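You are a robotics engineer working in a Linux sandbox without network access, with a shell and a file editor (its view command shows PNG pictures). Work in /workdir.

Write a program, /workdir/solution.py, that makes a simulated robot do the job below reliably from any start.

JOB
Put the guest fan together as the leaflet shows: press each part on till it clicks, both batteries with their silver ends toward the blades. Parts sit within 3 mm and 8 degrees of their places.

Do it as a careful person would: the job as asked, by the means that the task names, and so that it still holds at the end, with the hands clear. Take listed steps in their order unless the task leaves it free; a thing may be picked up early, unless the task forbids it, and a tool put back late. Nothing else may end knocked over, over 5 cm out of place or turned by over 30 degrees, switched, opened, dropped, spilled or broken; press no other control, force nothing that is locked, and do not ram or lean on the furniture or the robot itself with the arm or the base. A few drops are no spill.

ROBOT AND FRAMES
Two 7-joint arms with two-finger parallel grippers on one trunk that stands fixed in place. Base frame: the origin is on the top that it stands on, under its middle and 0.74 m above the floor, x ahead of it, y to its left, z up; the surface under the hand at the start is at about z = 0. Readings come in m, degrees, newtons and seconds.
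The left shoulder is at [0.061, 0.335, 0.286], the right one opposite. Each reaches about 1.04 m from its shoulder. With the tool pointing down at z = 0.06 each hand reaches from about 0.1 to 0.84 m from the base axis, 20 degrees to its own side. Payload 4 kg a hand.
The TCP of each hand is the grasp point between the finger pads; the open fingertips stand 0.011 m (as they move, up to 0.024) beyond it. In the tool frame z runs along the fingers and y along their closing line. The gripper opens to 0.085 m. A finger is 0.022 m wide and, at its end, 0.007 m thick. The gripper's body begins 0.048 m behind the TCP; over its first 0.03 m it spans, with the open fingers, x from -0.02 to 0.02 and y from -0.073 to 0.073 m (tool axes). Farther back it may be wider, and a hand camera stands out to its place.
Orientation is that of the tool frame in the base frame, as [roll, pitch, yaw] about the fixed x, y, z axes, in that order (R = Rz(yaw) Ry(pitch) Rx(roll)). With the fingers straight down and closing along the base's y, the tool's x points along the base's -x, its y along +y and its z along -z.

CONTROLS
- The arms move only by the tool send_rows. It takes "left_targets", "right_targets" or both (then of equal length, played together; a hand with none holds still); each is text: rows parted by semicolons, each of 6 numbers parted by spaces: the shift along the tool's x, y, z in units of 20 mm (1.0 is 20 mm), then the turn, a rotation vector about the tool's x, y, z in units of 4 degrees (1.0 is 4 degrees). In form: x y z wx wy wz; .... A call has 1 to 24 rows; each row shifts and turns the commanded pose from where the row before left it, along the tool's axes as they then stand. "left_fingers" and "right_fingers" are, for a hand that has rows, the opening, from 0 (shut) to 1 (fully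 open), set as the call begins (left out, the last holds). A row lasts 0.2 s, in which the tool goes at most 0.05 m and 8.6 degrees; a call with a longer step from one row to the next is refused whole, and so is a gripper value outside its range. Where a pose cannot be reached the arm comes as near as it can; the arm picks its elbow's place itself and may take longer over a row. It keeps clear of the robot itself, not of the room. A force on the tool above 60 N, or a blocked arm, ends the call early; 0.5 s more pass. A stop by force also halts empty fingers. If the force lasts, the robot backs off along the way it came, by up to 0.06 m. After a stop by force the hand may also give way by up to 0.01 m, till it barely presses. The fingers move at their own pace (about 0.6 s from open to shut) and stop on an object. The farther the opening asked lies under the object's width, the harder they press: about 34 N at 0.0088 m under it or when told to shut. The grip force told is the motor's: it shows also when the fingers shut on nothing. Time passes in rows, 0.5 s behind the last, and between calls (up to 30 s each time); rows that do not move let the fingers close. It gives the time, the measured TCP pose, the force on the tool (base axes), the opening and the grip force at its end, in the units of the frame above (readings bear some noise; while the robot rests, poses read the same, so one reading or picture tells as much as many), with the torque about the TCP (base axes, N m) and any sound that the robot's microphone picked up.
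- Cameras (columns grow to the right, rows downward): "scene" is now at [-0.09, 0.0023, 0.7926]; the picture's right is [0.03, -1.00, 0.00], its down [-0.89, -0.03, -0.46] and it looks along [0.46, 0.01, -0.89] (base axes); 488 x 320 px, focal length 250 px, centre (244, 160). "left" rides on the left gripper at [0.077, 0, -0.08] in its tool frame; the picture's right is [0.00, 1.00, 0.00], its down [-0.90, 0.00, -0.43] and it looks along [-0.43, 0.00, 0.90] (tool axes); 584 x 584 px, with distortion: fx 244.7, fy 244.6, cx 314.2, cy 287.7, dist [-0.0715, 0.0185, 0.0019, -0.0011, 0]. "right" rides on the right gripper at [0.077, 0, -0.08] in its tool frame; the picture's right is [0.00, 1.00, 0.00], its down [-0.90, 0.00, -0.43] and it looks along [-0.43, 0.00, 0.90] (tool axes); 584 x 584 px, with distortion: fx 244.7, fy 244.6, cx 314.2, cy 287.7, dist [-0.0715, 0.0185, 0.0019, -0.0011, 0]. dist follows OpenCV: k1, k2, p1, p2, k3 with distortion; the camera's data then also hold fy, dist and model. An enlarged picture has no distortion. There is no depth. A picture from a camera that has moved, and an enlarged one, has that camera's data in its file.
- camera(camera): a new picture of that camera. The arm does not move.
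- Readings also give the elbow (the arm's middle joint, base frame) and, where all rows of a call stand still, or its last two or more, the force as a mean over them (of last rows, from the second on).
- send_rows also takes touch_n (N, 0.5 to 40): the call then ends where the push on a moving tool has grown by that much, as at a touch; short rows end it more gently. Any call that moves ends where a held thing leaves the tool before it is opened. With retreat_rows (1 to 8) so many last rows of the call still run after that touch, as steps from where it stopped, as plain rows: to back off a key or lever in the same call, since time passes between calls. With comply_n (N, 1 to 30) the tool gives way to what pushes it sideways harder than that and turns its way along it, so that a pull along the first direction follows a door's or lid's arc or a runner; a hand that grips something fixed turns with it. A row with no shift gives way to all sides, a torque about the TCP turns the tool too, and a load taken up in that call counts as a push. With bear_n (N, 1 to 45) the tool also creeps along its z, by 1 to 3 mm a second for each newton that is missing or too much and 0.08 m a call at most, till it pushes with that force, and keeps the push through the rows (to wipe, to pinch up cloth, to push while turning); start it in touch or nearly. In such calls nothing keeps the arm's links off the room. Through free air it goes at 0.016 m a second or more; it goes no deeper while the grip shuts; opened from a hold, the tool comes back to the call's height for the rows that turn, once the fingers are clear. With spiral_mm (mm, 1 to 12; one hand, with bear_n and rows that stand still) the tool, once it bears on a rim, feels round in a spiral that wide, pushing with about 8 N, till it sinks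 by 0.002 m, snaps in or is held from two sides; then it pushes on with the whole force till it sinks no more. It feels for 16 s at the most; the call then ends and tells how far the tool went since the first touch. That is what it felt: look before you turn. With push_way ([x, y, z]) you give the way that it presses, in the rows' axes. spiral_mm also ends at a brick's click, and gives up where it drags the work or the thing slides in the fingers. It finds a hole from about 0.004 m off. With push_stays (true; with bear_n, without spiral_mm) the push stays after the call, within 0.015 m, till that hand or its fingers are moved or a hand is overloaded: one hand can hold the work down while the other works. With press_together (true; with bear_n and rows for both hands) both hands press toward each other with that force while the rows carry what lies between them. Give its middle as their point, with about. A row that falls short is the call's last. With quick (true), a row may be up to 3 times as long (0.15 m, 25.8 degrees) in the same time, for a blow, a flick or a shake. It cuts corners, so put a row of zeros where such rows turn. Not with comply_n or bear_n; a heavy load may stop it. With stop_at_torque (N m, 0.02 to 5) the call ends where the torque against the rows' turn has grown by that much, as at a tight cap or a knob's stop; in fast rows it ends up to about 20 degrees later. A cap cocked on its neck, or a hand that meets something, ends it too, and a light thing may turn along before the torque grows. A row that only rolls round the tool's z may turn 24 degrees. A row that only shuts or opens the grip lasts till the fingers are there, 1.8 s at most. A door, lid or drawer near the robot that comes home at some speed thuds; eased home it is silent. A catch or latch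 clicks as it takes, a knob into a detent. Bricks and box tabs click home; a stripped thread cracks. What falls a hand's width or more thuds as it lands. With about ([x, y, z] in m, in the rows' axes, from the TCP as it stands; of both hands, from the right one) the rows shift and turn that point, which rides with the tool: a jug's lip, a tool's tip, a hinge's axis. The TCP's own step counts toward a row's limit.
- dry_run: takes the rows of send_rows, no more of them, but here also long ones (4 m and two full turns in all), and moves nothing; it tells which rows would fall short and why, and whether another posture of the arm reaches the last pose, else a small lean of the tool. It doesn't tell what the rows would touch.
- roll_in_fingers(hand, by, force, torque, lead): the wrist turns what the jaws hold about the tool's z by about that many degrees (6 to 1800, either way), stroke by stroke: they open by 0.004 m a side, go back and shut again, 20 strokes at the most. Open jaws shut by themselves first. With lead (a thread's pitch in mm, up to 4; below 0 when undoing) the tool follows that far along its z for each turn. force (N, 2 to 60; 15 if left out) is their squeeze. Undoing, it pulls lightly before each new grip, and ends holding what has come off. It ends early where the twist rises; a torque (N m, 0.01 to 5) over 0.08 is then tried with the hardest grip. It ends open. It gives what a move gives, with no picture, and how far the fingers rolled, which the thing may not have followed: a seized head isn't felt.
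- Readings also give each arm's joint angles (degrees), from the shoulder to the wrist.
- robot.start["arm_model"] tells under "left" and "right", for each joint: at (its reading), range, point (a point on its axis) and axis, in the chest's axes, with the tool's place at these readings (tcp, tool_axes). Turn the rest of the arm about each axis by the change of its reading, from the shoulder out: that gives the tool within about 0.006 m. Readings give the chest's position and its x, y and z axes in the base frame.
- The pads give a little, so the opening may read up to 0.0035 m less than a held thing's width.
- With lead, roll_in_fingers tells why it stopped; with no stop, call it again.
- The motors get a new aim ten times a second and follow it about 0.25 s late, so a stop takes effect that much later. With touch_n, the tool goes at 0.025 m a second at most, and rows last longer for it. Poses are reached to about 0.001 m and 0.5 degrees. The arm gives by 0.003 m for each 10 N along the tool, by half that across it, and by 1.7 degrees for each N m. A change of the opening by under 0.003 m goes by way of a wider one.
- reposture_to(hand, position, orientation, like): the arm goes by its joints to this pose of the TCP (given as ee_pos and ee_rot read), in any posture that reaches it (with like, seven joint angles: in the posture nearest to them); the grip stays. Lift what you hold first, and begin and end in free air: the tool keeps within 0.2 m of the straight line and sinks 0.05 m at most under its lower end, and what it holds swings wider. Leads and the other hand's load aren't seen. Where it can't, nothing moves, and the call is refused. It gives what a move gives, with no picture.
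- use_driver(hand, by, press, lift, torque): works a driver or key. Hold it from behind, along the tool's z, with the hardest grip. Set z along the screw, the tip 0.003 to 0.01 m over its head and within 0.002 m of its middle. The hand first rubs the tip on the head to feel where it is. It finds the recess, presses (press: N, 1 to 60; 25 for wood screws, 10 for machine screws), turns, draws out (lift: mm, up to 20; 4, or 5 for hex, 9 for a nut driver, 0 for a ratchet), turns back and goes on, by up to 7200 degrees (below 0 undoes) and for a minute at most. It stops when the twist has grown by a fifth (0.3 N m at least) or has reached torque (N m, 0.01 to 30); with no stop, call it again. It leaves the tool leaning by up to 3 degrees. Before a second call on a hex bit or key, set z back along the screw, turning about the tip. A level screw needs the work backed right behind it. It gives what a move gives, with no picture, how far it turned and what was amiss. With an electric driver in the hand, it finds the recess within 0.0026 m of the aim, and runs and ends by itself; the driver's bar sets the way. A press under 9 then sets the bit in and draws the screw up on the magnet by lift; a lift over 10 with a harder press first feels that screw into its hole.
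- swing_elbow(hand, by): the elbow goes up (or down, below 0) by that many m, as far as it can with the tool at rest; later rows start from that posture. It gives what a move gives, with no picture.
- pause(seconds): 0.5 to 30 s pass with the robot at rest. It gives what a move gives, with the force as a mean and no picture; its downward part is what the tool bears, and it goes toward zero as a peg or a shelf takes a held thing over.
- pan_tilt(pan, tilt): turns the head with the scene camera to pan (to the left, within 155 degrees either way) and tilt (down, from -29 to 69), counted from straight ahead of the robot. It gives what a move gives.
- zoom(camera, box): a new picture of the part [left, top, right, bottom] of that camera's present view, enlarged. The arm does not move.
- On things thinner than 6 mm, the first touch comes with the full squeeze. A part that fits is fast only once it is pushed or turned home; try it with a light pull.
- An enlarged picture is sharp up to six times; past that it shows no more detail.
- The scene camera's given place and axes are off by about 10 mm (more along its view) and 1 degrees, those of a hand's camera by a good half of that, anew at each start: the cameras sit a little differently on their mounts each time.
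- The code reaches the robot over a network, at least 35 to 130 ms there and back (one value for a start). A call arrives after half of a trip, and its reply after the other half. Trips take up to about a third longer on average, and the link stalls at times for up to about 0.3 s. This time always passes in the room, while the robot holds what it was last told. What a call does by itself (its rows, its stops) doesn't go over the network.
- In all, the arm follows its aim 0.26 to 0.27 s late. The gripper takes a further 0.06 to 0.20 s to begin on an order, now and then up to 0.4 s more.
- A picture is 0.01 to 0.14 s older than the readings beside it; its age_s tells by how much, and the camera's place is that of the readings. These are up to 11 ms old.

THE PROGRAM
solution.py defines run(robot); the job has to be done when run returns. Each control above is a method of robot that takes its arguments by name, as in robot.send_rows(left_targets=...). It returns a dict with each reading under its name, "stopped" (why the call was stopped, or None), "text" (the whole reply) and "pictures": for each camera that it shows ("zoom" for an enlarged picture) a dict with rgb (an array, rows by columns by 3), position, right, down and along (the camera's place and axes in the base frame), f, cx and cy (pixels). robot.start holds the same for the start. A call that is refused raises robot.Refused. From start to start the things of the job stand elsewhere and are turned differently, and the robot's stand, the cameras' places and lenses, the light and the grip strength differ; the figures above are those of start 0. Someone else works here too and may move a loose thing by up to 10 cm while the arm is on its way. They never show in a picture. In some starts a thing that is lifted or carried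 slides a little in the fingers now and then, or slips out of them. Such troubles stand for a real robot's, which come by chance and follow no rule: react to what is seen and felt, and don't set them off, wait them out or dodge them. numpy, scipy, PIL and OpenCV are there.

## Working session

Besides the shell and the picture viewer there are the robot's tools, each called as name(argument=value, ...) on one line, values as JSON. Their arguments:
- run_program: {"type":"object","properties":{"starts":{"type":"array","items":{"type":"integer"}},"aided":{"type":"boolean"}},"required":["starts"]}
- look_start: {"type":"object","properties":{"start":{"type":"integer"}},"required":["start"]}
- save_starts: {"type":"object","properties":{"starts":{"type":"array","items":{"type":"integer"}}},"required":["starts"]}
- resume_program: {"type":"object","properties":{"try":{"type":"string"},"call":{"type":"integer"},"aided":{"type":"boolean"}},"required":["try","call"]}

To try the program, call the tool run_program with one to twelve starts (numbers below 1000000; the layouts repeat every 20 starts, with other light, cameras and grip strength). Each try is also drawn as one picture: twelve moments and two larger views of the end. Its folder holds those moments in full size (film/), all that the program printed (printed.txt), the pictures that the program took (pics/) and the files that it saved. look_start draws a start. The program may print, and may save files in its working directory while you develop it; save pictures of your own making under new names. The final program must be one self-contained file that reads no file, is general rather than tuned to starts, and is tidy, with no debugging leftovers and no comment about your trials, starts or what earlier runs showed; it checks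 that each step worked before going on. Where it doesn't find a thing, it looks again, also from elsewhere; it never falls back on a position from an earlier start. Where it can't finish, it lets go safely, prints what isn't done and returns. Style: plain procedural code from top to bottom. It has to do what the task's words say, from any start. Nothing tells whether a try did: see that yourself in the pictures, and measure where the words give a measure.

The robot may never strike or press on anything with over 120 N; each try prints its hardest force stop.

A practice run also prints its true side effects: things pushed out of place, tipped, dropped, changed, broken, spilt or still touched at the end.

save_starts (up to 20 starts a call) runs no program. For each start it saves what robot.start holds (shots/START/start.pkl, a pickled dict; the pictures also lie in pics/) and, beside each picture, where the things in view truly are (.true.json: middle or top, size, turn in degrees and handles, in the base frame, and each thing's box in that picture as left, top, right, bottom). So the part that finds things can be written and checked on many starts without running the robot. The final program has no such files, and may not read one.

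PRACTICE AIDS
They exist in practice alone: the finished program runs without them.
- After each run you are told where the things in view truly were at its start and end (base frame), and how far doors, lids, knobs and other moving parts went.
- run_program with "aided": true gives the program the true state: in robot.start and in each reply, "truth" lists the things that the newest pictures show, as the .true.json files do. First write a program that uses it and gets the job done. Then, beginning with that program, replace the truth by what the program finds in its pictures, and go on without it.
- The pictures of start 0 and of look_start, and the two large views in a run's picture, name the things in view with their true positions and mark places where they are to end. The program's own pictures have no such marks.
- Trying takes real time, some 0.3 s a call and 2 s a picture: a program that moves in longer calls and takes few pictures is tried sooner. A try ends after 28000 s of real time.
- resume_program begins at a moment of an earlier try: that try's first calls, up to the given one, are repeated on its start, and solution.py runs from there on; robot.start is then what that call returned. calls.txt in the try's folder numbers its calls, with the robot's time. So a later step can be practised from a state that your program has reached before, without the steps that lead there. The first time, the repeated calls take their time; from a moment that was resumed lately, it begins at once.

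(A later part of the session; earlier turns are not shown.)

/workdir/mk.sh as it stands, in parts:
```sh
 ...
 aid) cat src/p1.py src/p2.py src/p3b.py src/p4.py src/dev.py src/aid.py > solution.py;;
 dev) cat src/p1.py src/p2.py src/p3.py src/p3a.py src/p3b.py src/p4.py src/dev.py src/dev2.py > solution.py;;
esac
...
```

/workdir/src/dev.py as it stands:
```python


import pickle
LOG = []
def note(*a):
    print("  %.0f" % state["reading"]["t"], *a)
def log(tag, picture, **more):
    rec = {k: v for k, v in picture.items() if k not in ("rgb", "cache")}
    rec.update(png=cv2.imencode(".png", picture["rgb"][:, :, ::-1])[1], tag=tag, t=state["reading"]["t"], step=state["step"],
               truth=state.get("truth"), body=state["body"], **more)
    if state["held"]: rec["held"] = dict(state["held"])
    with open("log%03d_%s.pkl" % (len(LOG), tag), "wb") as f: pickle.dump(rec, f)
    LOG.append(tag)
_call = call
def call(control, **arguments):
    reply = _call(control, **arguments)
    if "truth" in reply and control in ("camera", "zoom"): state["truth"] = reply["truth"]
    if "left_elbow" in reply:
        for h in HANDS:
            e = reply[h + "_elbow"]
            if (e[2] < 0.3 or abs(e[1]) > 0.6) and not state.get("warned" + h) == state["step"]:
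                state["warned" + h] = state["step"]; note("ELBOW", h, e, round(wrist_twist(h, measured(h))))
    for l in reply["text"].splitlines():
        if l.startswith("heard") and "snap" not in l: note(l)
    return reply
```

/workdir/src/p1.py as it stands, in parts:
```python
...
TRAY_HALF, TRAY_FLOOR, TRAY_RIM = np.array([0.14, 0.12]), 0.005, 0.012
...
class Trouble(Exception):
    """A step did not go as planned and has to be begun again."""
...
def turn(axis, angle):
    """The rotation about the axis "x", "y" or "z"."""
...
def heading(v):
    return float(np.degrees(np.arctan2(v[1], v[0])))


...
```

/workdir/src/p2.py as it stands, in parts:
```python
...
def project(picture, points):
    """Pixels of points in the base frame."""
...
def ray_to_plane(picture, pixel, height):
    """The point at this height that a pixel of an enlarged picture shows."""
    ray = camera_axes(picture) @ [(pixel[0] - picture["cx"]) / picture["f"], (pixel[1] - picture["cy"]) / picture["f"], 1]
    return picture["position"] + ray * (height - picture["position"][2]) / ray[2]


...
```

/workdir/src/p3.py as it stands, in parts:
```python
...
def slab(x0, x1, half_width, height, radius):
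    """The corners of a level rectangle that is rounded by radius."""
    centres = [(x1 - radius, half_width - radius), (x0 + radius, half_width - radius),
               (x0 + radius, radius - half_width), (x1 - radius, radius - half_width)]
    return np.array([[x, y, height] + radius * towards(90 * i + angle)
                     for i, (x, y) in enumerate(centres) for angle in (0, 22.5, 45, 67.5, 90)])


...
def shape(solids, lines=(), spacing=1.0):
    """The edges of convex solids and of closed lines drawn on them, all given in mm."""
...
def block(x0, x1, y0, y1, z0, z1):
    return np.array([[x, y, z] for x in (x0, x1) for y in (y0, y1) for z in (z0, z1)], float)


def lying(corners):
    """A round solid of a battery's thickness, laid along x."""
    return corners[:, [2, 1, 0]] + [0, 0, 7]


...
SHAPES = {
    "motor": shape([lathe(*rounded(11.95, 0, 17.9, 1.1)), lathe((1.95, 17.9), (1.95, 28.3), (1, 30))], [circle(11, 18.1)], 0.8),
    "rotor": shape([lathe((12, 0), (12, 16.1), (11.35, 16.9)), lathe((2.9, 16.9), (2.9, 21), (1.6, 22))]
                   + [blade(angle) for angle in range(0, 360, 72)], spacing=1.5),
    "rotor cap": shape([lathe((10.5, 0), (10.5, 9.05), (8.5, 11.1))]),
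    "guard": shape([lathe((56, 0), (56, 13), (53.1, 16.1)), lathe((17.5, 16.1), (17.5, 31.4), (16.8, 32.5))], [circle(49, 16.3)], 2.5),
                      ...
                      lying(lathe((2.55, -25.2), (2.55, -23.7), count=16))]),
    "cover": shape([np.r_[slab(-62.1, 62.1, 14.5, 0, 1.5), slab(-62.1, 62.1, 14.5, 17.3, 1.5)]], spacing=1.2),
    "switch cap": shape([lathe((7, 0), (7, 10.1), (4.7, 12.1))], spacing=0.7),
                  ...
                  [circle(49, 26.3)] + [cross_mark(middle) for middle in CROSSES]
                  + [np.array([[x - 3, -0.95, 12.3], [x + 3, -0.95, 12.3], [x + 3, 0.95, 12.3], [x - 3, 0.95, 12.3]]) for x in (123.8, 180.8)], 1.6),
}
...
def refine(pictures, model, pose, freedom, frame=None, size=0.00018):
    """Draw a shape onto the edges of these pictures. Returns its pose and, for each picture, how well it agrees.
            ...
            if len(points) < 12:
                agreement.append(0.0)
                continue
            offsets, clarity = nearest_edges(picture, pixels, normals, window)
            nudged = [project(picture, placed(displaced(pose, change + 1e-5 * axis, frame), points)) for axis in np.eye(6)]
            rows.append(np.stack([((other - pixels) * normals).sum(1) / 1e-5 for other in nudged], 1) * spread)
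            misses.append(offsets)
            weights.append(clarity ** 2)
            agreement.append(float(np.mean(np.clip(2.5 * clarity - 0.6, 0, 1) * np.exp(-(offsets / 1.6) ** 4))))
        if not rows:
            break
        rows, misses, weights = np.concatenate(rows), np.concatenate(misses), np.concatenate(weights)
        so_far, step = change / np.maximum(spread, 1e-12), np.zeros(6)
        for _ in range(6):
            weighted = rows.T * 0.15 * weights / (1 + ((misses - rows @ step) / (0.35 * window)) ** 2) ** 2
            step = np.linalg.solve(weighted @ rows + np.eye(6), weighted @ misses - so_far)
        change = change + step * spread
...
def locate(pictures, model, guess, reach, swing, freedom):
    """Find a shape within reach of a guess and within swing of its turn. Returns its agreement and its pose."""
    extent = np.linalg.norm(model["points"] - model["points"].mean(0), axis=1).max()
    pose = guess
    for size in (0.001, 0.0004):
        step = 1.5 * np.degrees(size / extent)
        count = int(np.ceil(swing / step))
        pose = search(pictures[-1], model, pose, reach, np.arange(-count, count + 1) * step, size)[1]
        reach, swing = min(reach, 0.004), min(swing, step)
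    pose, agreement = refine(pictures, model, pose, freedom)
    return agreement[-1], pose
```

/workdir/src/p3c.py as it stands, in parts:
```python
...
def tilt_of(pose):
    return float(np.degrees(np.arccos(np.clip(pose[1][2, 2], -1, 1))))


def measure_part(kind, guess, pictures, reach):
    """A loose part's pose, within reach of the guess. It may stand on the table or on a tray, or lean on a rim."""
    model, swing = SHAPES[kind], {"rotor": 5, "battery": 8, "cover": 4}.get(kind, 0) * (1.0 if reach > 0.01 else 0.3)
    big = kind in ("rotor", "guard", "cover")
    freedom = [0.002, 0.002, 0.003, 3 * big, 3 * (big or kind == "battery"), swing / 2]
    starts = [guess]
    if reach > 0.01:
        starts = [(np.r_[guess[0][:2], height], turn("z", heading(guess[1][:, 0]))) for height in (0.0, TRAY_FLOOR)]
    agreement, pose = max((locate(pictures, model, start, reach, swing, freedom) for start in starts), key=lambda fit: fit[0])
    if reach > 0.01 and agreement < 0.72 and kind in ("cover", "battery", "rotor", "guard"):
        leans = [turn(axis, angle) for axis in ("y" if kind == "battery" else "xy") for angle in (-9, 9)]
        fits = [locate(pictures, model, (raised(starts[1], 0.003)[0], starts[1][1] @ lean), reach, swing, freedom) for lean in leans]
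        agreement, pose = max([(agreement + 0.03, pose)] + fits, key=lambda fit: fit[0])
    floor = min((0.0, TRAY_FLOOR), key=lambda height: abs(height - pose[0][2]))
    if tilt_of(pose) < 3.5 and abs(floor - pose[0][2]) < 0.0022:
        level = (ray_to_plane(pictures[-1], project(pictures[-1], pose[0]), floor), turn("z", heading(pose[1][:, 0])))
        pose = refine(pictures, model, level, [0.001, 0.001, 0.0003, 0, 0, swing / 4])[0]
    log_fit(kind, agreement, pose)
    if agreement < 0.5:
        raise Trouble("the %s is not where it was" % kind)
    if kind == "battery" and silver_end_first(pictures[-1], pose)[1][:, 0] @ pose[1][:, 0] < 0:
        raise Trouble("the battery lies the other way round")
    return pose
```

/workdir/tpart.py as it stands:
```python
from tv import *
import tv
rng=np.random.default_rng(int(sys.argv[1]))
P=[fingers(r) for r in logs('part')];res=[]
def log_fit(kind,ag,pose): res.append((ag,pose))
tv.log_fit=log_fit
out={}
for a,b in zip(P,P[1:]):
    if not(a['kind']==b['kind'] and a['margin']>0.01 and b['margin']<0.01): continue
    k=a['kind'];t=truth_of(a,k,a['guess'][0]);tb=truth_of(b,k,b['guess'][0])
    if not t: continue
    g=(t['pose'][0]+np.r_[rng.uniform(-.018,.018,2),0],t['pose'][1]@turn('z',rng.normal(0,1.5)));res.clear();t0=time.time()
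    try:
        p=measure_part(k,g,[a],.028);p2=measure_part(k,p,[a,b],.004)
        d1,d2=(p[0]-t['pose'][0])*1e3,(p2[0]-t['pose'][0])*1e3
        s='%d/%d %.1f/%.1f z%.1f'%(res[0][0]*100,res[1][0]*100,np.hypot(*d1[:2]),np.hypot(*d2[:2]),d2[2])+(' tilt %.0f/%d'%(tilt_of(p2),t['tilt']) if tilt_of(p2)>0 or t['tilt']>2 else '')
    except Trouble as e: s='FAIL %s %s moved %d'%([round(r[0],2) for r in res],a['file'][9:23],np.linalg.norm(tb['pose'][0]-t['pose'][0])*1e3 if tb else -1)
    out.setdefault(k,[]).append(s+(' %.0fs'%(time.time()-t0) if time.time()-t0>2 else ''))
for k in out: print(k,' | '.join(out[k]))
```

View /workdir/m.png

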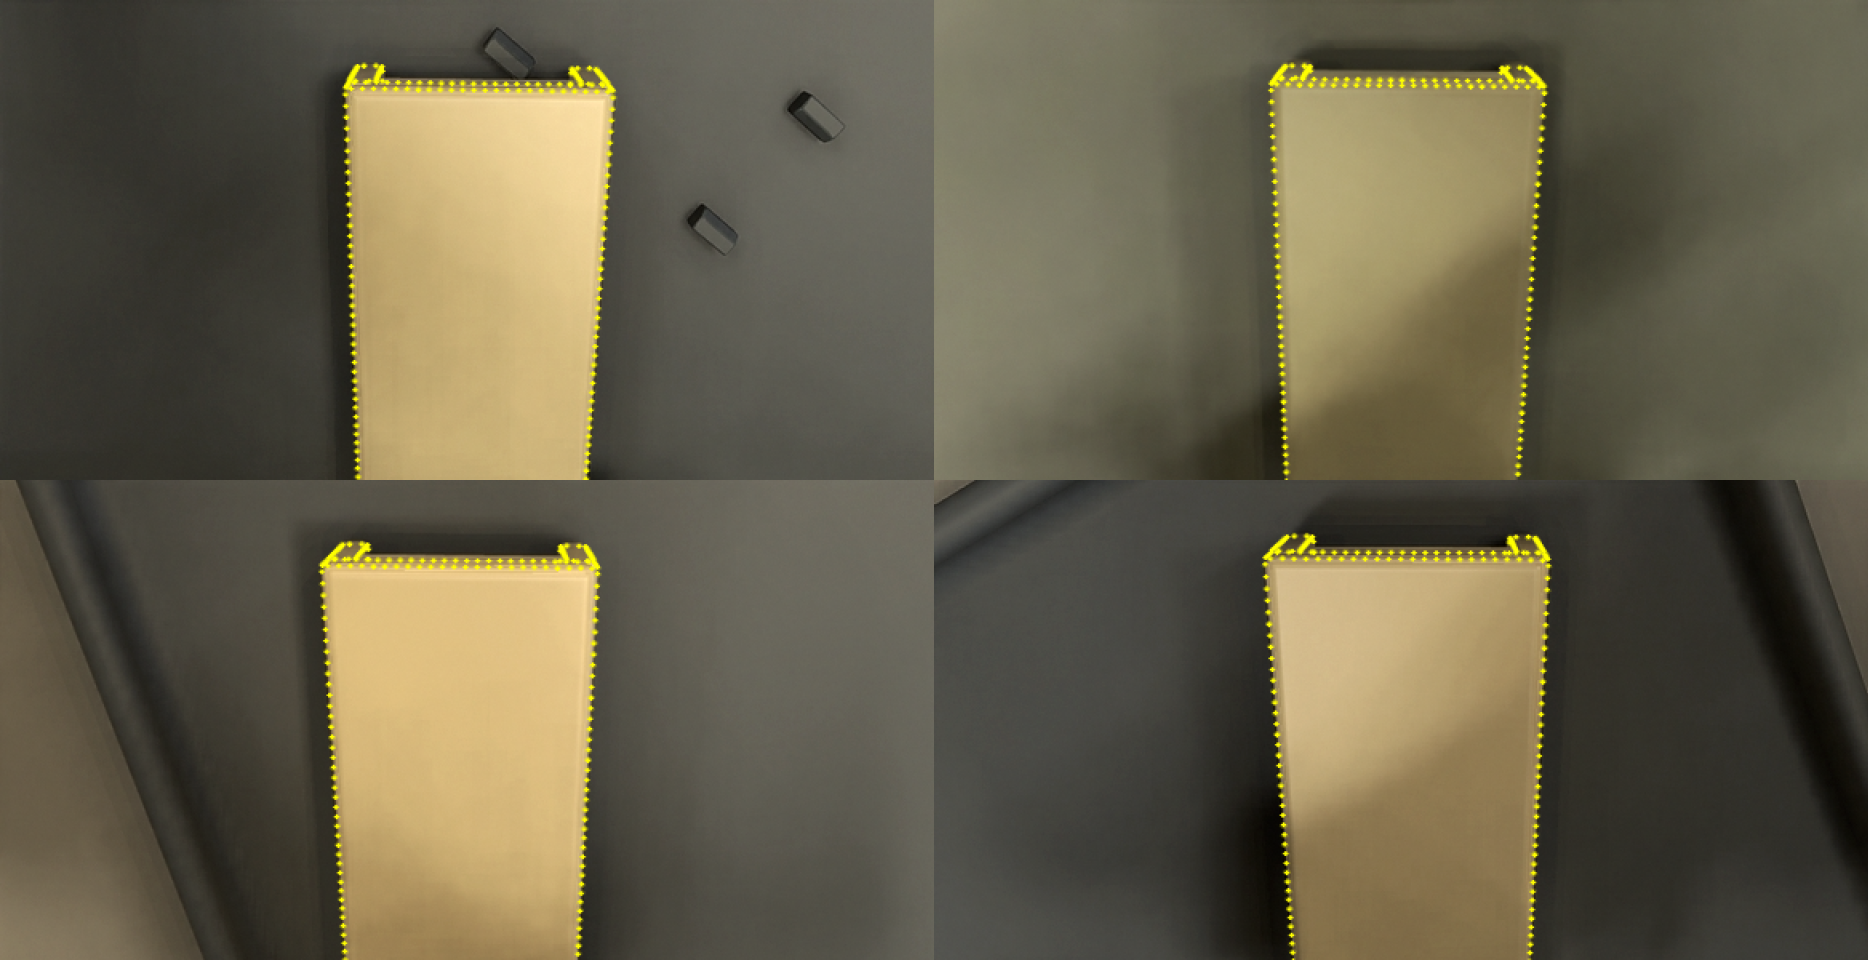

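```bash
cd /workdir; python - <<'E'
s=open('src/p3.py').read()
s=s.replace('''shape([np.r_[slab(-62.1, 62.1, 14.5, 0, 1.5), slab(-62.1, 62.1, 14.5, 17.3, 1.5)]], spacing=1.2),''','''shape([block(-61.85, 61.85, -14.45, 14.45, 12.3, 17.1)] + [block(-61.85, 61.85, 11.5 * side, 14.45 * side, 0, 12.3) for side in (1, -1)],
                   [bar(x, 0.8, 9, 17.7) for x in range(-12, 13, 4)], 1.2),''')
s=s.replace("np.array([[x - 3, -0.95, 12.3], [x + 3, -0.95, 12.3], [x + 3, 0.95, 12.3], [x - 3, 0.95, 12.3]]) for x","bar(x, 3, 0.95, 12.3) for x")
s=s.replace('''def lying(''','''def bar(x, half_length, half_width, height):
    return np.array([[x + a * half_length, b * half_width, height] for a, b in ((-1, -1), (1, -1), (1, 1), (-1, 1))], float)


def lying(''')
s=s.replace("np.exp(-(offsets / 1.6) ** 4))))","np.exp(-(offsets / 1.5) ** 2))))")
s=s.replace('''    pose, agreement = refine(pictures, model, pose, freedom)
    return agreement[-1], pose''','''    pose, agreement = refine(pictures, model, pose, freedom)
    return agreement, pose''').replace("Returns its agreement and its pose.","Returns its agreements and its pose.")
open('src/p3.py','w').write(s)
s=open('src/p3c.py').read()
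a=s.index('    model, swing =');b=s.index('    if kind == "battery" and silver')
s=s[:a]+'''    model, swing = SHAPES[kind], {"rotor": 5, "battery": 8, "cover": 4}.get(kind, 0) * (1.0 if len(pictures) == 1 else 0.3)
    level = turn("z", heading(guess[1][:, 0]))
    fits = []
    for height in (0.0, TRAY_FLOOR):
        start = (ray_to_plane(pictures[0], project(pictures[0], guess[0]), height), level)
        fits.append(locate(pictures, model, start, reach, swing, [0.002, 0.002, 0.0003, 0, 0, swing / 2]))
    agreement, pose = max(fits, key=lambda fit: sum(fit[0]))
    leaning = [guess] if tilt_of(guess) > 1 else []
    if kind in ("cover", "battery", "rotor", "guard") and len(pictures) == 1:
        leaning += [(np.r_[pose[0][:2], 0.007], pose[1] @ turn(axis, angle)) for axis in "xy"[kind == "battery":] for angle in (-8, 8)]
    for start in leaning:
        fit = locate(pictures, model, start, 0.006, swing / 3, [0.002, 0.002, 0.003, 4 * (kind != "battery"), 4, swing / 2])
        if np.mean(fit[0]) > np.mean(agreement) + 0.025 and tilt_of(fit[1]) > 2.5:
            agreement, pose = fit
    log_fit(kind, agreement[-1], pose)
    if agreement[-1] < 0.42:
        raise Trouble("the %s is not where it was" % kind)
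'''+s[b:]
open('src/p3c.py','w').write(s)
E
python tpart.py 0; python tpart.py 1 | cut -c1-260
```

```text
motor 72/76 1.6/1.8 z0.0 | 68/74 0.5/0.3 z-0.1 | 68/64 0.5/0.6 z-0.0 | 63/58 0.9/0.9 z0.1 | 68/68 0.7/1.1 z0.0 | 72/61 0.7/0.7 z-0.0 | 70/58 1.0/1.0 z0.0
rotor 69/60 0.3/0.3 z0.0 | 73/61 0.8/0.7 z-0.0 | 74/62 1.1/1.1 z0.1 | 72/62 0.5/0.5 z-0.0 | 70/69 0.1/0.2 z0.1 | 68/59 0.7/0.8 z-0.1 | 69/59 0.6/0.6 z0.1
rotor cap 80/73 0.8/0.8 z0.0 | 78/75 0.3/0.4 z-0.0 | 84/70 0.4/0.4 z-0.0 | FAIL [0.85, 0.14] start47/log037 moved 50 | 60/76 2.1/0.5 z0.0 | 85/53 0.6/0.6 z-0.0 | FAIL [0.87, 0.07] start51/log037 moved 60 | 84/81 0.8/0.9 z0.1
guard 81/71 0.8/0.9 z-0.1 | FAIL [0.78, 0.38] start40/log044 moved 0 | 82/70 0.6/0.7 z-0.1 | 81/64 1.3/1.2 z0.0 | 81/60 0.8/0.8 z-0.2 | 80/45 1.1/1.1 z-0.2
battery 71/67 1.1/1.0 z0.1 | 77/63 1.6/0.8 z-0.0 | 68/55 0.5/0.5 z-0.1 | FAIL [0.68, 0.04] start40/log058 moved 70 | 69/73 1.4/1.3 z0.0 | 59/64 0.8/0.5 z-0.0 | 71/66 2.4/0.8 z0.1 | 78/47 0.7/0.7 z-0.1 | 76/63 1.6/1.6 z-0.1 | 66/55 0.4/0.3 z0.0 tilt 0/0 | 61/71 0.7/0.7 z-0.0 | 67/67 0.8/0.7 z-0.1 | 70/61 0.7/0.4 z-0.1 | 75/70 1.2/0.5 z-0.1 | 72/69 0.5/0.4 z0.0 | 77/64 1.6/0.9 z-0.1 | 70/70 0.7/0.6 z0.1 | 68/56 2.4/0.9 z-0.0 | 76/59 1.0/1.0 z-0.0
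cover 82/72 0.8/1.3 z0.1 | 74/64 3.2/1.5 z-0.2 tilt 0/0 | 80/70 0.8/0.8 z-0.0 | 81/77 0.9/0.7 z-0.0 | 80/75 2.3/1.7 z-3.0 tilt 0/11 | 77/73 2.0/1.1 z-2.9 tilt 0/11
switch cap 96/57 1.1/1.1 z0.0 | FAIL [0.7, 0.33] start42/log088 moved 0 | FAIL [0.52, 0.37] start42/log104 moved 0 | 48/43 2.9/5.8 z-22.0 tilt 0/4 | 52/43 2.9/8.8 z-22.0 tilt 0/4 | 52/50 3.9/7.8 z-17.0 tilt 0/4 | 53/48 4.7/5.9 z-17.0 tilt 0/4 | 92/74 0.8/0.8 z-0.0 | 86/78 0.9/0.9 z0.1 | 90/74 1.2/1.1 z-0.0 | 84/60 0.9/1.0 z0.0
motor 71/76 1.6/1.8 z0.0 | 68/75 0.5/0.3 z-0.1 | 68/71 0.5/0.7 z-0.0 | 62/58 0.9/0.9 z0.1 | 69/69 0.6/1.2 z0.0 | 72/63 0.7/0.7 z-0.0 | 70/58 1.0/1.0 z-0.0
rotor 69/60 0.3/0.3 z0.0 tilt 0/0 | 73/61 0.8/0.7 z-0.0 | 74/62 1.1/1.1 z0.1 | 72/62 0.5/0.5 z-0.0 tilt 0/0 | 70/69 0.1/0.2 z0.1 tilt 0/0 | 68/59 0.7/0.8 z-0.1 | 69/59 0.6/0.6 z0.1 tilt 0/0
rotor cap 79/74 0.8/0.8 z0.0 | 78/75 0.3/0.4 z-0.0 | 85/70 0.4/0.4 z0.0 | FAIL [0.85, 0.14] start47/log037 moved 50 | 78/76 0.7/0.5 z0.0 | 85/54 0.6/0.6 z-0.0 | FAIL [0.86, 0.23] start51/log037 moved 60 | 84/81 0.8/0.9 z0.1
guard 80/72 0.8/0.9 z-0.1 | FAIL [0.77, 0.36] start40/log044 moved 0 | 83/70 0.6/0.7 z-0.1 | 81/68 1.3/1.2 z-0.0 | 81/59 0.8/0.8 z-0.2 | 81/45 1.1/1.1 z-0.2
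battery 71/67 1.1/1.0 z0.1 | 77/63 1.6/0.8 z-0.0 tilt 0/0 | 68/55 0.5/0.5 z-0.1 tilt 0/0 | FAIL [0.68, 0.04] start40/log058 moved 70 | 69/73 1.4/1.3 z0.0 | 59/64 0.8/0.5 z-0.0 | 70/66 2.4/0.8 z0.1 | 78/47 0.7/0.7 z-0.1 tilt 0/0 | 76/63 1.6/1.6 z-0.1 tilt 0/0 |
cover 81/72 0.8/0.8 z0.9 tilt 3/0 | 72/62 0.6/1.5 z-0.2 | 80/71 0.8/0.7 z-0.0 | 81/77 0.8/0.7 z-0.0 | 80/75 2.3/1.7 z-3.0 tilt 0/11 | 77/73 2.0/1.1 z-2.9 tilt 0/11
switch cap 96/58 1.1/1.1 z0.0 | FAIL [0.69, 0.36] start42/log088 moved 0 | FAIL [0.51, 0.36] start42/log104 moved 0 | FAIL [0.51, 0.33] start42/log113 moved 1 | 53/44 2.9/8.8 z-22.0 tilt 0/4 | 50/50 4.0/7.8 z-17.0 tilt 0/4 | 55/47 4.7/5.9 z-17.0 tilt 0/4 | 91/
```

```bash
cd /workdir && cat mk.sh && wc -l src/*.py && cat src/p1.py
```

```text
#!/bin/bash
cd /workdir
case $1 in
 aid) cat src/p1.py src/p2.py src/p3b.py src/p4.py src/dev.py src/aid.py > solution.py;;
 dev) cat src/p1.py src/p2.py src/p3.py src/p3a.py src/p3b.py src/p4.py src/dev.py src/dev2.py > solution.py;;
esac
python -c "import solution"; rm -rf __pycache__
   78 src/aid.py
   25 src/dev.py
  310 src/p1.py
   62 src/p2.py
  289 src/p3.py
  147 src/p3a.py
   63 src/p3b.py
   30 src/p3c.py
  406 src/p4.py
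  104 src/x1.py
  101 src/x2.py
   87 src/x3.py
   19 src/x4.py
   19 src/x5.py
   11 src/x6.py
   14 src/x7.py
 1765 total
"""Put the guest fan together: motor, rotor, rotor cap, guard, two batteries, cover, switch cap.

Lengths are in metres, angles in degrees. A pose is a pair (position, rotation matrix).
A part's pose is that of the middle of its foot. The fan body's pose is that of the middle of
its head, with x along the handle.
"""
import cv2
import numpy as np
from scipy.optimize import least_squares
from scipy.spatial import ConvexHull
from scipy.spatial.transform import Rotation

UP = np.array([0.0, 0.0, 1.0])
HANDS = ("left", "right")
SIDE = {"left": 1, "right": -1}
SHOULDER = {"left": np.array([0.061, 0.335, 0.286]), "right": np.array([0.061, -0.335, 0.286])}
UPPER_ARM, FOREARM, HAND_LENGTH = 0.421, 0.314, 0.31
FULL_OPENING, FINGER_HALF_WIDTH = 0.085, 0.011
# Balls (x, y, z, radius) in the tool frame that hold the gripper, its cameras and the wrist.
HAND_BALLS = np.array([[0, 0.012, 0.012, 0.013], [0, -0.012, 0.012, 0.013], [0, 0.04, -0.04, 0.025],
                       [0, -0.04, -0.04, 0.025], [0.083, 0, -0.093, 0.03], [0.055, 0.03, -0.16, 0.025],
                       [0.055, -0.03, -0.16, 0.025], [0, 0, -0.1, 0.045], [0, 0, -0.2, 0.047], [0, 0, -0.3, 0.06]])
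# The robot's own upright posts (x, y, radius, top): the arms' feet and the head's pole.
POSTS = [(0.061, 0.335, 0.055, 0.34), (0.061, -0.335, 0.055, 0.34), (0.03, 0.0, 0.05, 0.03), (-0.02, 0.0, 0.04, 0.9)]
LEAFLET_HALF_WIDTH, LEAFLET_TOP, LEAFLET_LEAN = 0.21, 0.265, 27.0
TRAY_HALF, TRAY_FLOOR, TRAY_RIM = np.array([0.14, 0.12]), 0.005, 0.012
CARRY_HEIGHT = 0.064

# width: across the grip; tip: height of the fingertips above the foot; least: the lowest that a corner of a
# leaning finger may come; entry: height of the foot when it first meets the fan; spins: turns that leave it alike.
ANY_TURN = tuple(range(0, 360, 15))
PARTS = {
    "motor": dict(width=0.024, tip=0.0095, least=0.009, height=0.030, entry=0.012, spins=ANY_TURN),
    "rotor": dict(width=0.0238, tip=0.0085, least=0.008, height=0.022, entry=0.035, spins=ANY_TURN),
    "rotor cap": dict(width=0.021, tip=0.0025, least=0.0018, height=0.011, entry=0.043, spins=ANY_TURN),
    "guard": dict(width=0.035, tip=0.020, least=0.019, height=0.033, entry=0.027, spins=ANY_TURN),
    "battery": dict(width=0.014, tip=0.003, least=0.0018, height=0.014, entry=0.024, spins=(0,)),
    "cover": dict(width=0.029, tip=0.006, least=0.003, height=0.018, entry=0.027, spins=(0, 180)),
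    "switch cap": dict(width=0.014, tip=0.0056, least=0.002, height=0.012, entry=0.020, spins=ANY_TURN),
}
# The leaflet's steps: the part, and where its foot belongs along the handle and in height.
STEPS = [("motor", 0.0, 0.0045), ("rotor", 0.0, 0.021), ("rotor cap", 0.0, 0.038), ("guard", 0.0, 0.021),
         ("battery", 0.10605, 0.012), ("battery", 0.16305, 0.012), ("cover", 0.135, 0.012), ("switch cap", 0.064, 0.012)]
CROSSES = np.array([[0.08875, 0.00165, 0.0123], [0.14575, 0.00165, 0.0123]])

state = {}


class Trouble(Exception):
    """A step did not go as planned and has to be begun again."""


# ---------------------------------------------------------------- geometry

def unit(v):
    return v / max(np.linalg.norm(v), 1e-12)


def wrap(angle):
    return (angle + 180.0) % 360.0 - 180.0


def turn(axis, angle):
    """The rotation about the axis "x", "y" or "z"."""
    i = "xyz".index(axis)
    j, k = (i + 1) % 3, (i + 2) % 3
    R = np.eye(3)
    R[j, j] = R[k, k] = np.cos(np.radians(angle))
    R[k, j] = np.sin(np.radians(angle))
    R[j, k] = -R[k, j]
    return R


def heading(v):
    return float(np.degrees(np.arctan2(v[1], v[0])))


def towards(angle):
    return np.array([np.cos(np.radians(angle)), np.sin(np.radians(angle)), 0.0])


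def placed(pose, points):
    """Points given in the frame of this pose, in the frame that the pose is given in."""
    return pose[0] + np.asarray(points, float) @ pose[1].T


def chain(outer, inner):
    return placed(outer, inner[0]), outer[1] @ inner[1]


def inverse(pose):
    return -pose[1].T @ pose[0], pose[1].T


def raised(pose, by):
    return pose[0] + by * UP, pose[1]


def spun(pose, angle):
    return pose[0], pose[1] @ turn("z", angle)


def tool_axes(yaw, lean=0.0):
    """Fingers down, the camera looking towards yaw, the wrist leaning that way by lean."""
    return turn("z", yaw) @ np.diag([-1.0, 1.0, -1.0]) @ turn("y", lean)


def tool_yaw(R):
    return heading(R[:, 1]) - 90.0


def fingertip(width):
    """How far the fingertips stand beyond the TCP at this opening."""
    return float(np.interp(width, [0, 0.015, 0.026, 0.038, 0.051, 0.065, 0.085],
                           [0.0238, 0.0242, 0.0238, 0.0229, 0.0208, 0.0176, 0.011]))


def wrist_from_shoulder(hand, pose):
    return pose[0] - HAND_LENGTH * pose[1][:, 2] - SHOULDER[hand]


def wrist_twist(hand, pose):
    """About the last joint's angle: 0 with the camera on the side away from the shoulder."""
    return wrap(tool_yaw(pose[1]) + 180.0 - heading(wrist_from_shoulder(hand, pose)))


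def upright_posture(hand, pose):
    """Rough joint angles for this pose with the elbow on top."""
    w = wrist_from_shoulder(hand, pose)
    span = min(np.linalg.norm(w), UPPER_ARM + FOREARM - 0.001)
    bend = np.arccos((span ** 2 - UPPER_ARM ** 2 - FOREARM ** 2) / (2 * UPPER_ARM * FOREARM))
    lift = np.arccos(w[2] / np.linalg.norm(w)) - np.arctan2(FOREARM * np.sin(bend), UPPER_ARM + FOREARM * np.cos(bend))
    out = np.degrees(np.arcsin(pose[1][:, 2] @ towards(heading(w))))
    lift, bend = np.degrees([lift, bend])
    joints = [-SIDE[hand] * heading(w), lift, 0, bend, 0, 180 - lift - bend - out, -SIDE[hand] * wrist_twist(hand, pose)]
    return [float(j) for j in joints]


def leaflet_gap(pose):
    """How far the hand is from the leaflet, whose pose is that of its lower edge, with x into it."""
    if state["leaflet"] is None:
        return 1.0
    x, y, z = placed(chain(inverse(state["leaflet"]), pose), HAND_BALLS[:, :3]).T
    before = z * np.sin(np.radians(LEAFLET_LEAN)) - x * np.cos(np.radians(LEAFLET_LEAN))
    return float((np.maximum(before, np.maximum(abs(y) - LEAFLET_HALF_WIDTH, z - LEAFLET_TOP)) - HAND_BALLS[:, 3]).min())


def post_gap(pose):
    x, y, z = placed(pose, HAND_BALLS[:, :3]).T
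    return float(min((np.maximum(np.hypot(x - px, y - py) - radius, z - top) - HAND_BALLS[:, 3]).min()
                     for px, py, radius, top in POSTS))


def strain(hand, pose):
    """How awkward this pose is for the hand: 0 for an easy one, over 10 for one that it cannot take."""
    span = np.linalg.norm(wrist_from_shoulder(hand, pose))
    twist = abs(wrist_twist(hand, pose))
    excesses = [(0.31 - span) / 0.011, (span - 0.67) / 0.015, (twist - 70) / 60, (twist - 125) / 12,
                (0.035 - leaflet_gap(pose)) / 0.009, (0.045 - post_gap(pose)) / 0.008]
    return sum(max(0.0, excess) ** 2 for excess in excesses)


# ---------------------------------------------------------------- moving

def call(control, **arguments):
    reply = getattr(state["robot"], control)(**arguments)
    if "left_ee_pos" in reply:
        state["reading"] = reply
    state["heard"] += [line for line in reply["text"].splitlines() if line.startswith("heard")]
    return reply


def reading(hand, name):
    return state["reading"][hand + "_" + name]


def measured(hand):
    return (np.array(reading(hand, "ee_pos"), float),
            Rotation.from_euler("xyz", reading(hand, "ee_rot"), degrees=True).as_matrix())


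def clicked():
    return any("snap" in sound or "click" in sound for sound in state["heard"])


def rows_through(start, poses, step):
    """The rows that lead from start through poses, and the pose that each row ends at."""
    rows, ends = [], []
    p, R = start
    for goal, axes in poses:
        twist = Rotation.from_matrix(R.T @ axes).as_rotvec()
        count = int(max(1, np.ceil(np.linalg.norm(goal - p) / step), np.ceil(np.degrees(np.linalg.norm(twist)) / 8.4)))
        shift, part_turn = (goal - p) / count, Rotation.from_rotvec(twist / count).as_matrix()
        for _ in range(count):
            rows.append(np.r_[R.T @ shift / 0.02, np.degrees(twist) / count / 4])
            p, R = p + shift, R @ part_turn
            ends.append((p, R))
    return rows, ends


def follow(hand, poses, step=0.04, opening=None, rest=0, **options):
    """Send the hand through poses. Returns whether a touch ended it; any other stop is trouble."""
    rows, ends = rows_through(state["aim"][hand], poses, step)
    rows, ends = rows + [np.zeros(6)] * rest, ends + ends[-1:] * rest
    if opening is not None:
        options[hand + "_fingers"] = float(np.clip(opening / FULL_OPENING, 0, 1))
    state["parked"][hand] = False
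    for first in range(0, len(rows), 24):
        before = state["aim"][hand][0]
        text = "; ".join(" ".join("%.4f" % v for v in row) for row in rows[first:first + 24])
        stopped = call("send_rows", **{hand + "_targets": text}, **options)["stopped"]
        p, R = state["aim"][hand] = ends[first:first + 24][-1]
        if stopped and "as was asked" in stopped:
            way = unit(p - before)
            state["aim"][hand] = (before + way * ((measured(hand)[0] - before) @ way), R)
            return True
        if stopped:
            state["aim"][hand] = measured(hand)
            raise Trouble(stopped)
    return False


def move(hand, poses, **options):
    """Move through free air; the aim is kept in step with where the hand really goes."""
    if follow(hand, poses, **options):
        raise Trouble("the %s hand touched something on its way" % hand)
    (p, R), (at, axes) = state["aim"][hand], measured(hand)
    off = Rotation.from_matrix(R.T @ axes).as_rotvec()
    state["aim"][hand] = (p + 0.3 * (at - p), R @ Rotation.from_rotvec(0.3 * off).as_matrix())


def set_fingers(hand, opening):
    follow(hand, [state["aim"][hand]], opening=opening, rest=4)


def settle(hand, pose, within=0.0004, tries=6):
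    """Nudge the hand till its fingertips really stand where this pose has them. Returns how far off they are."""
    tips = [0, 0, 0.024]
    for attempt in range(tries + 1):
        off = placed(pose, tips) - placed(measured(hand), tips)
        if np.linalg.norm(off * [1, 1, 0.6]) < within or attempt == tries:
            break
        if np.linalg.norm(off) > 0.006 or abs(reading(hand, "wrist_force")[2]) > 6:
            raise Trouble("the %s hand does not get to its place" % hand)
        follow(hand, [(state["aim"][hand][0] + 0.55 * off, state["aim"][hand][1])])
    return float(np.linalg.norm(off[:2]))


def route(hand, start, goal):
    """Poses from start to goal that do not wind the wrist up and that keep off the shoulder and the leaflet."""
    wrists = [wrist_from_shoulder(hand, pose) for pose in (start, goal)]
    swing = wrist_twist(hand, goal) - wrist_twist(hand, start) + wrap(heading(wrists[1]) - heading(wrists[0]))
    rest = Rotation.from_matrix(start[1].T @ turn("z", -swing) @ goal[1]).as_rotvec()
    least_span = min([0.32] + [np.hypot(*wrist[:2]) for wrist in wrists])
    least_gap = min(0.03, leaflet_gap(start), leaflet_gap(goal))
    count = int(max(np.linalg.norm(goal[0] - start[0]) / 0.024, np.hypot(swing, np.degrees(np.linalg.norm(rest))) / 8)) + 1
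    poses = []
    for share in np.arange(1, count) / count:
        p = start[0] + share * (goal[0] - start[0])
        R = turn("z", share * swing) @ start[1] @ Rotation.from_rotvec(share * rest).as_matrix()
        outwards = wrist_from_shoulder(hand, (p, R)) * [1, 1, 0]
        p = p + unit(outwards) * max(0.0, least_span - np.linalg.norm(outwards))
        while leaflet_gap((p, R)) < least_gap:
            p = p - 0.004 * state["leaflet"][1][:, 0]
        poses.append((p, R))
    return poses + [goal]


def park_pose(hand):
    out = 10.0 * SIDE[hand]
    R = tool_axes(out + 180, 30)
    return SHOULDER[hand] + 0.28 * towards(out) + 0.49 * UP + HAND_LENGTH * R[:, 2], R


def aloft(hand, pose, height):
    """An easy pose at this height, more or less over the given one."""
    outwards = (pose[0] - SHOULDER[hand]) * [1, 1, 0]
    p = SHOULDER[hand] + unit(outwards) * np.clip(np.linalg.norm(outwards), 0.33, 0.56)
    return np.array([min(p[0], 0.42), p[1], height]), tool_axes(heading(outwards) + 180, 10)


def lift_to(hand, height):
    pose = state["aim"][hand]
    if pose[0][2] < height:
        move(hand, [raised(pose, height - pose[0][2])], step=0.02)


def park(hand):
    """Take the hand out of the way of the other one and of the scene camera."""
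    if state["parked"][hand]:
        return
    lift_to(hand, 0.11)
    pose = state["aim"][hand]
    if pose[0][2] < 0.3:
        move(hand, route(hand, pose, aloft(hand, pose, 0.2)))
    lift_to(hand, 0.38)
    goal = park_pose(hand)
    call("reposture_to", hand=hand, position=goal[0].tolist(), like=upright_posture(hand, goal),
         orientation=Rotation.from_matrix(goal[1]).as_euler("xyz", degrees=True).tolist())
    state["aim"][hand], state["parked"][hand] = measured(hand), True


def travel(hand, goal, **options):
    """Bring the hand to a pose above the things on the table, with the other hand out of the way."""
    park(HANDS[1 - HANDS.index(hand)])
    start, poses = state["aim"][hand], []
    if state["parked"][hand]:
        poses = route(hand, start, aloft(hand, goal, 0.3))
        start = poses[-1]
    move(hand, poses + route(hand, start, goal), **options)
```

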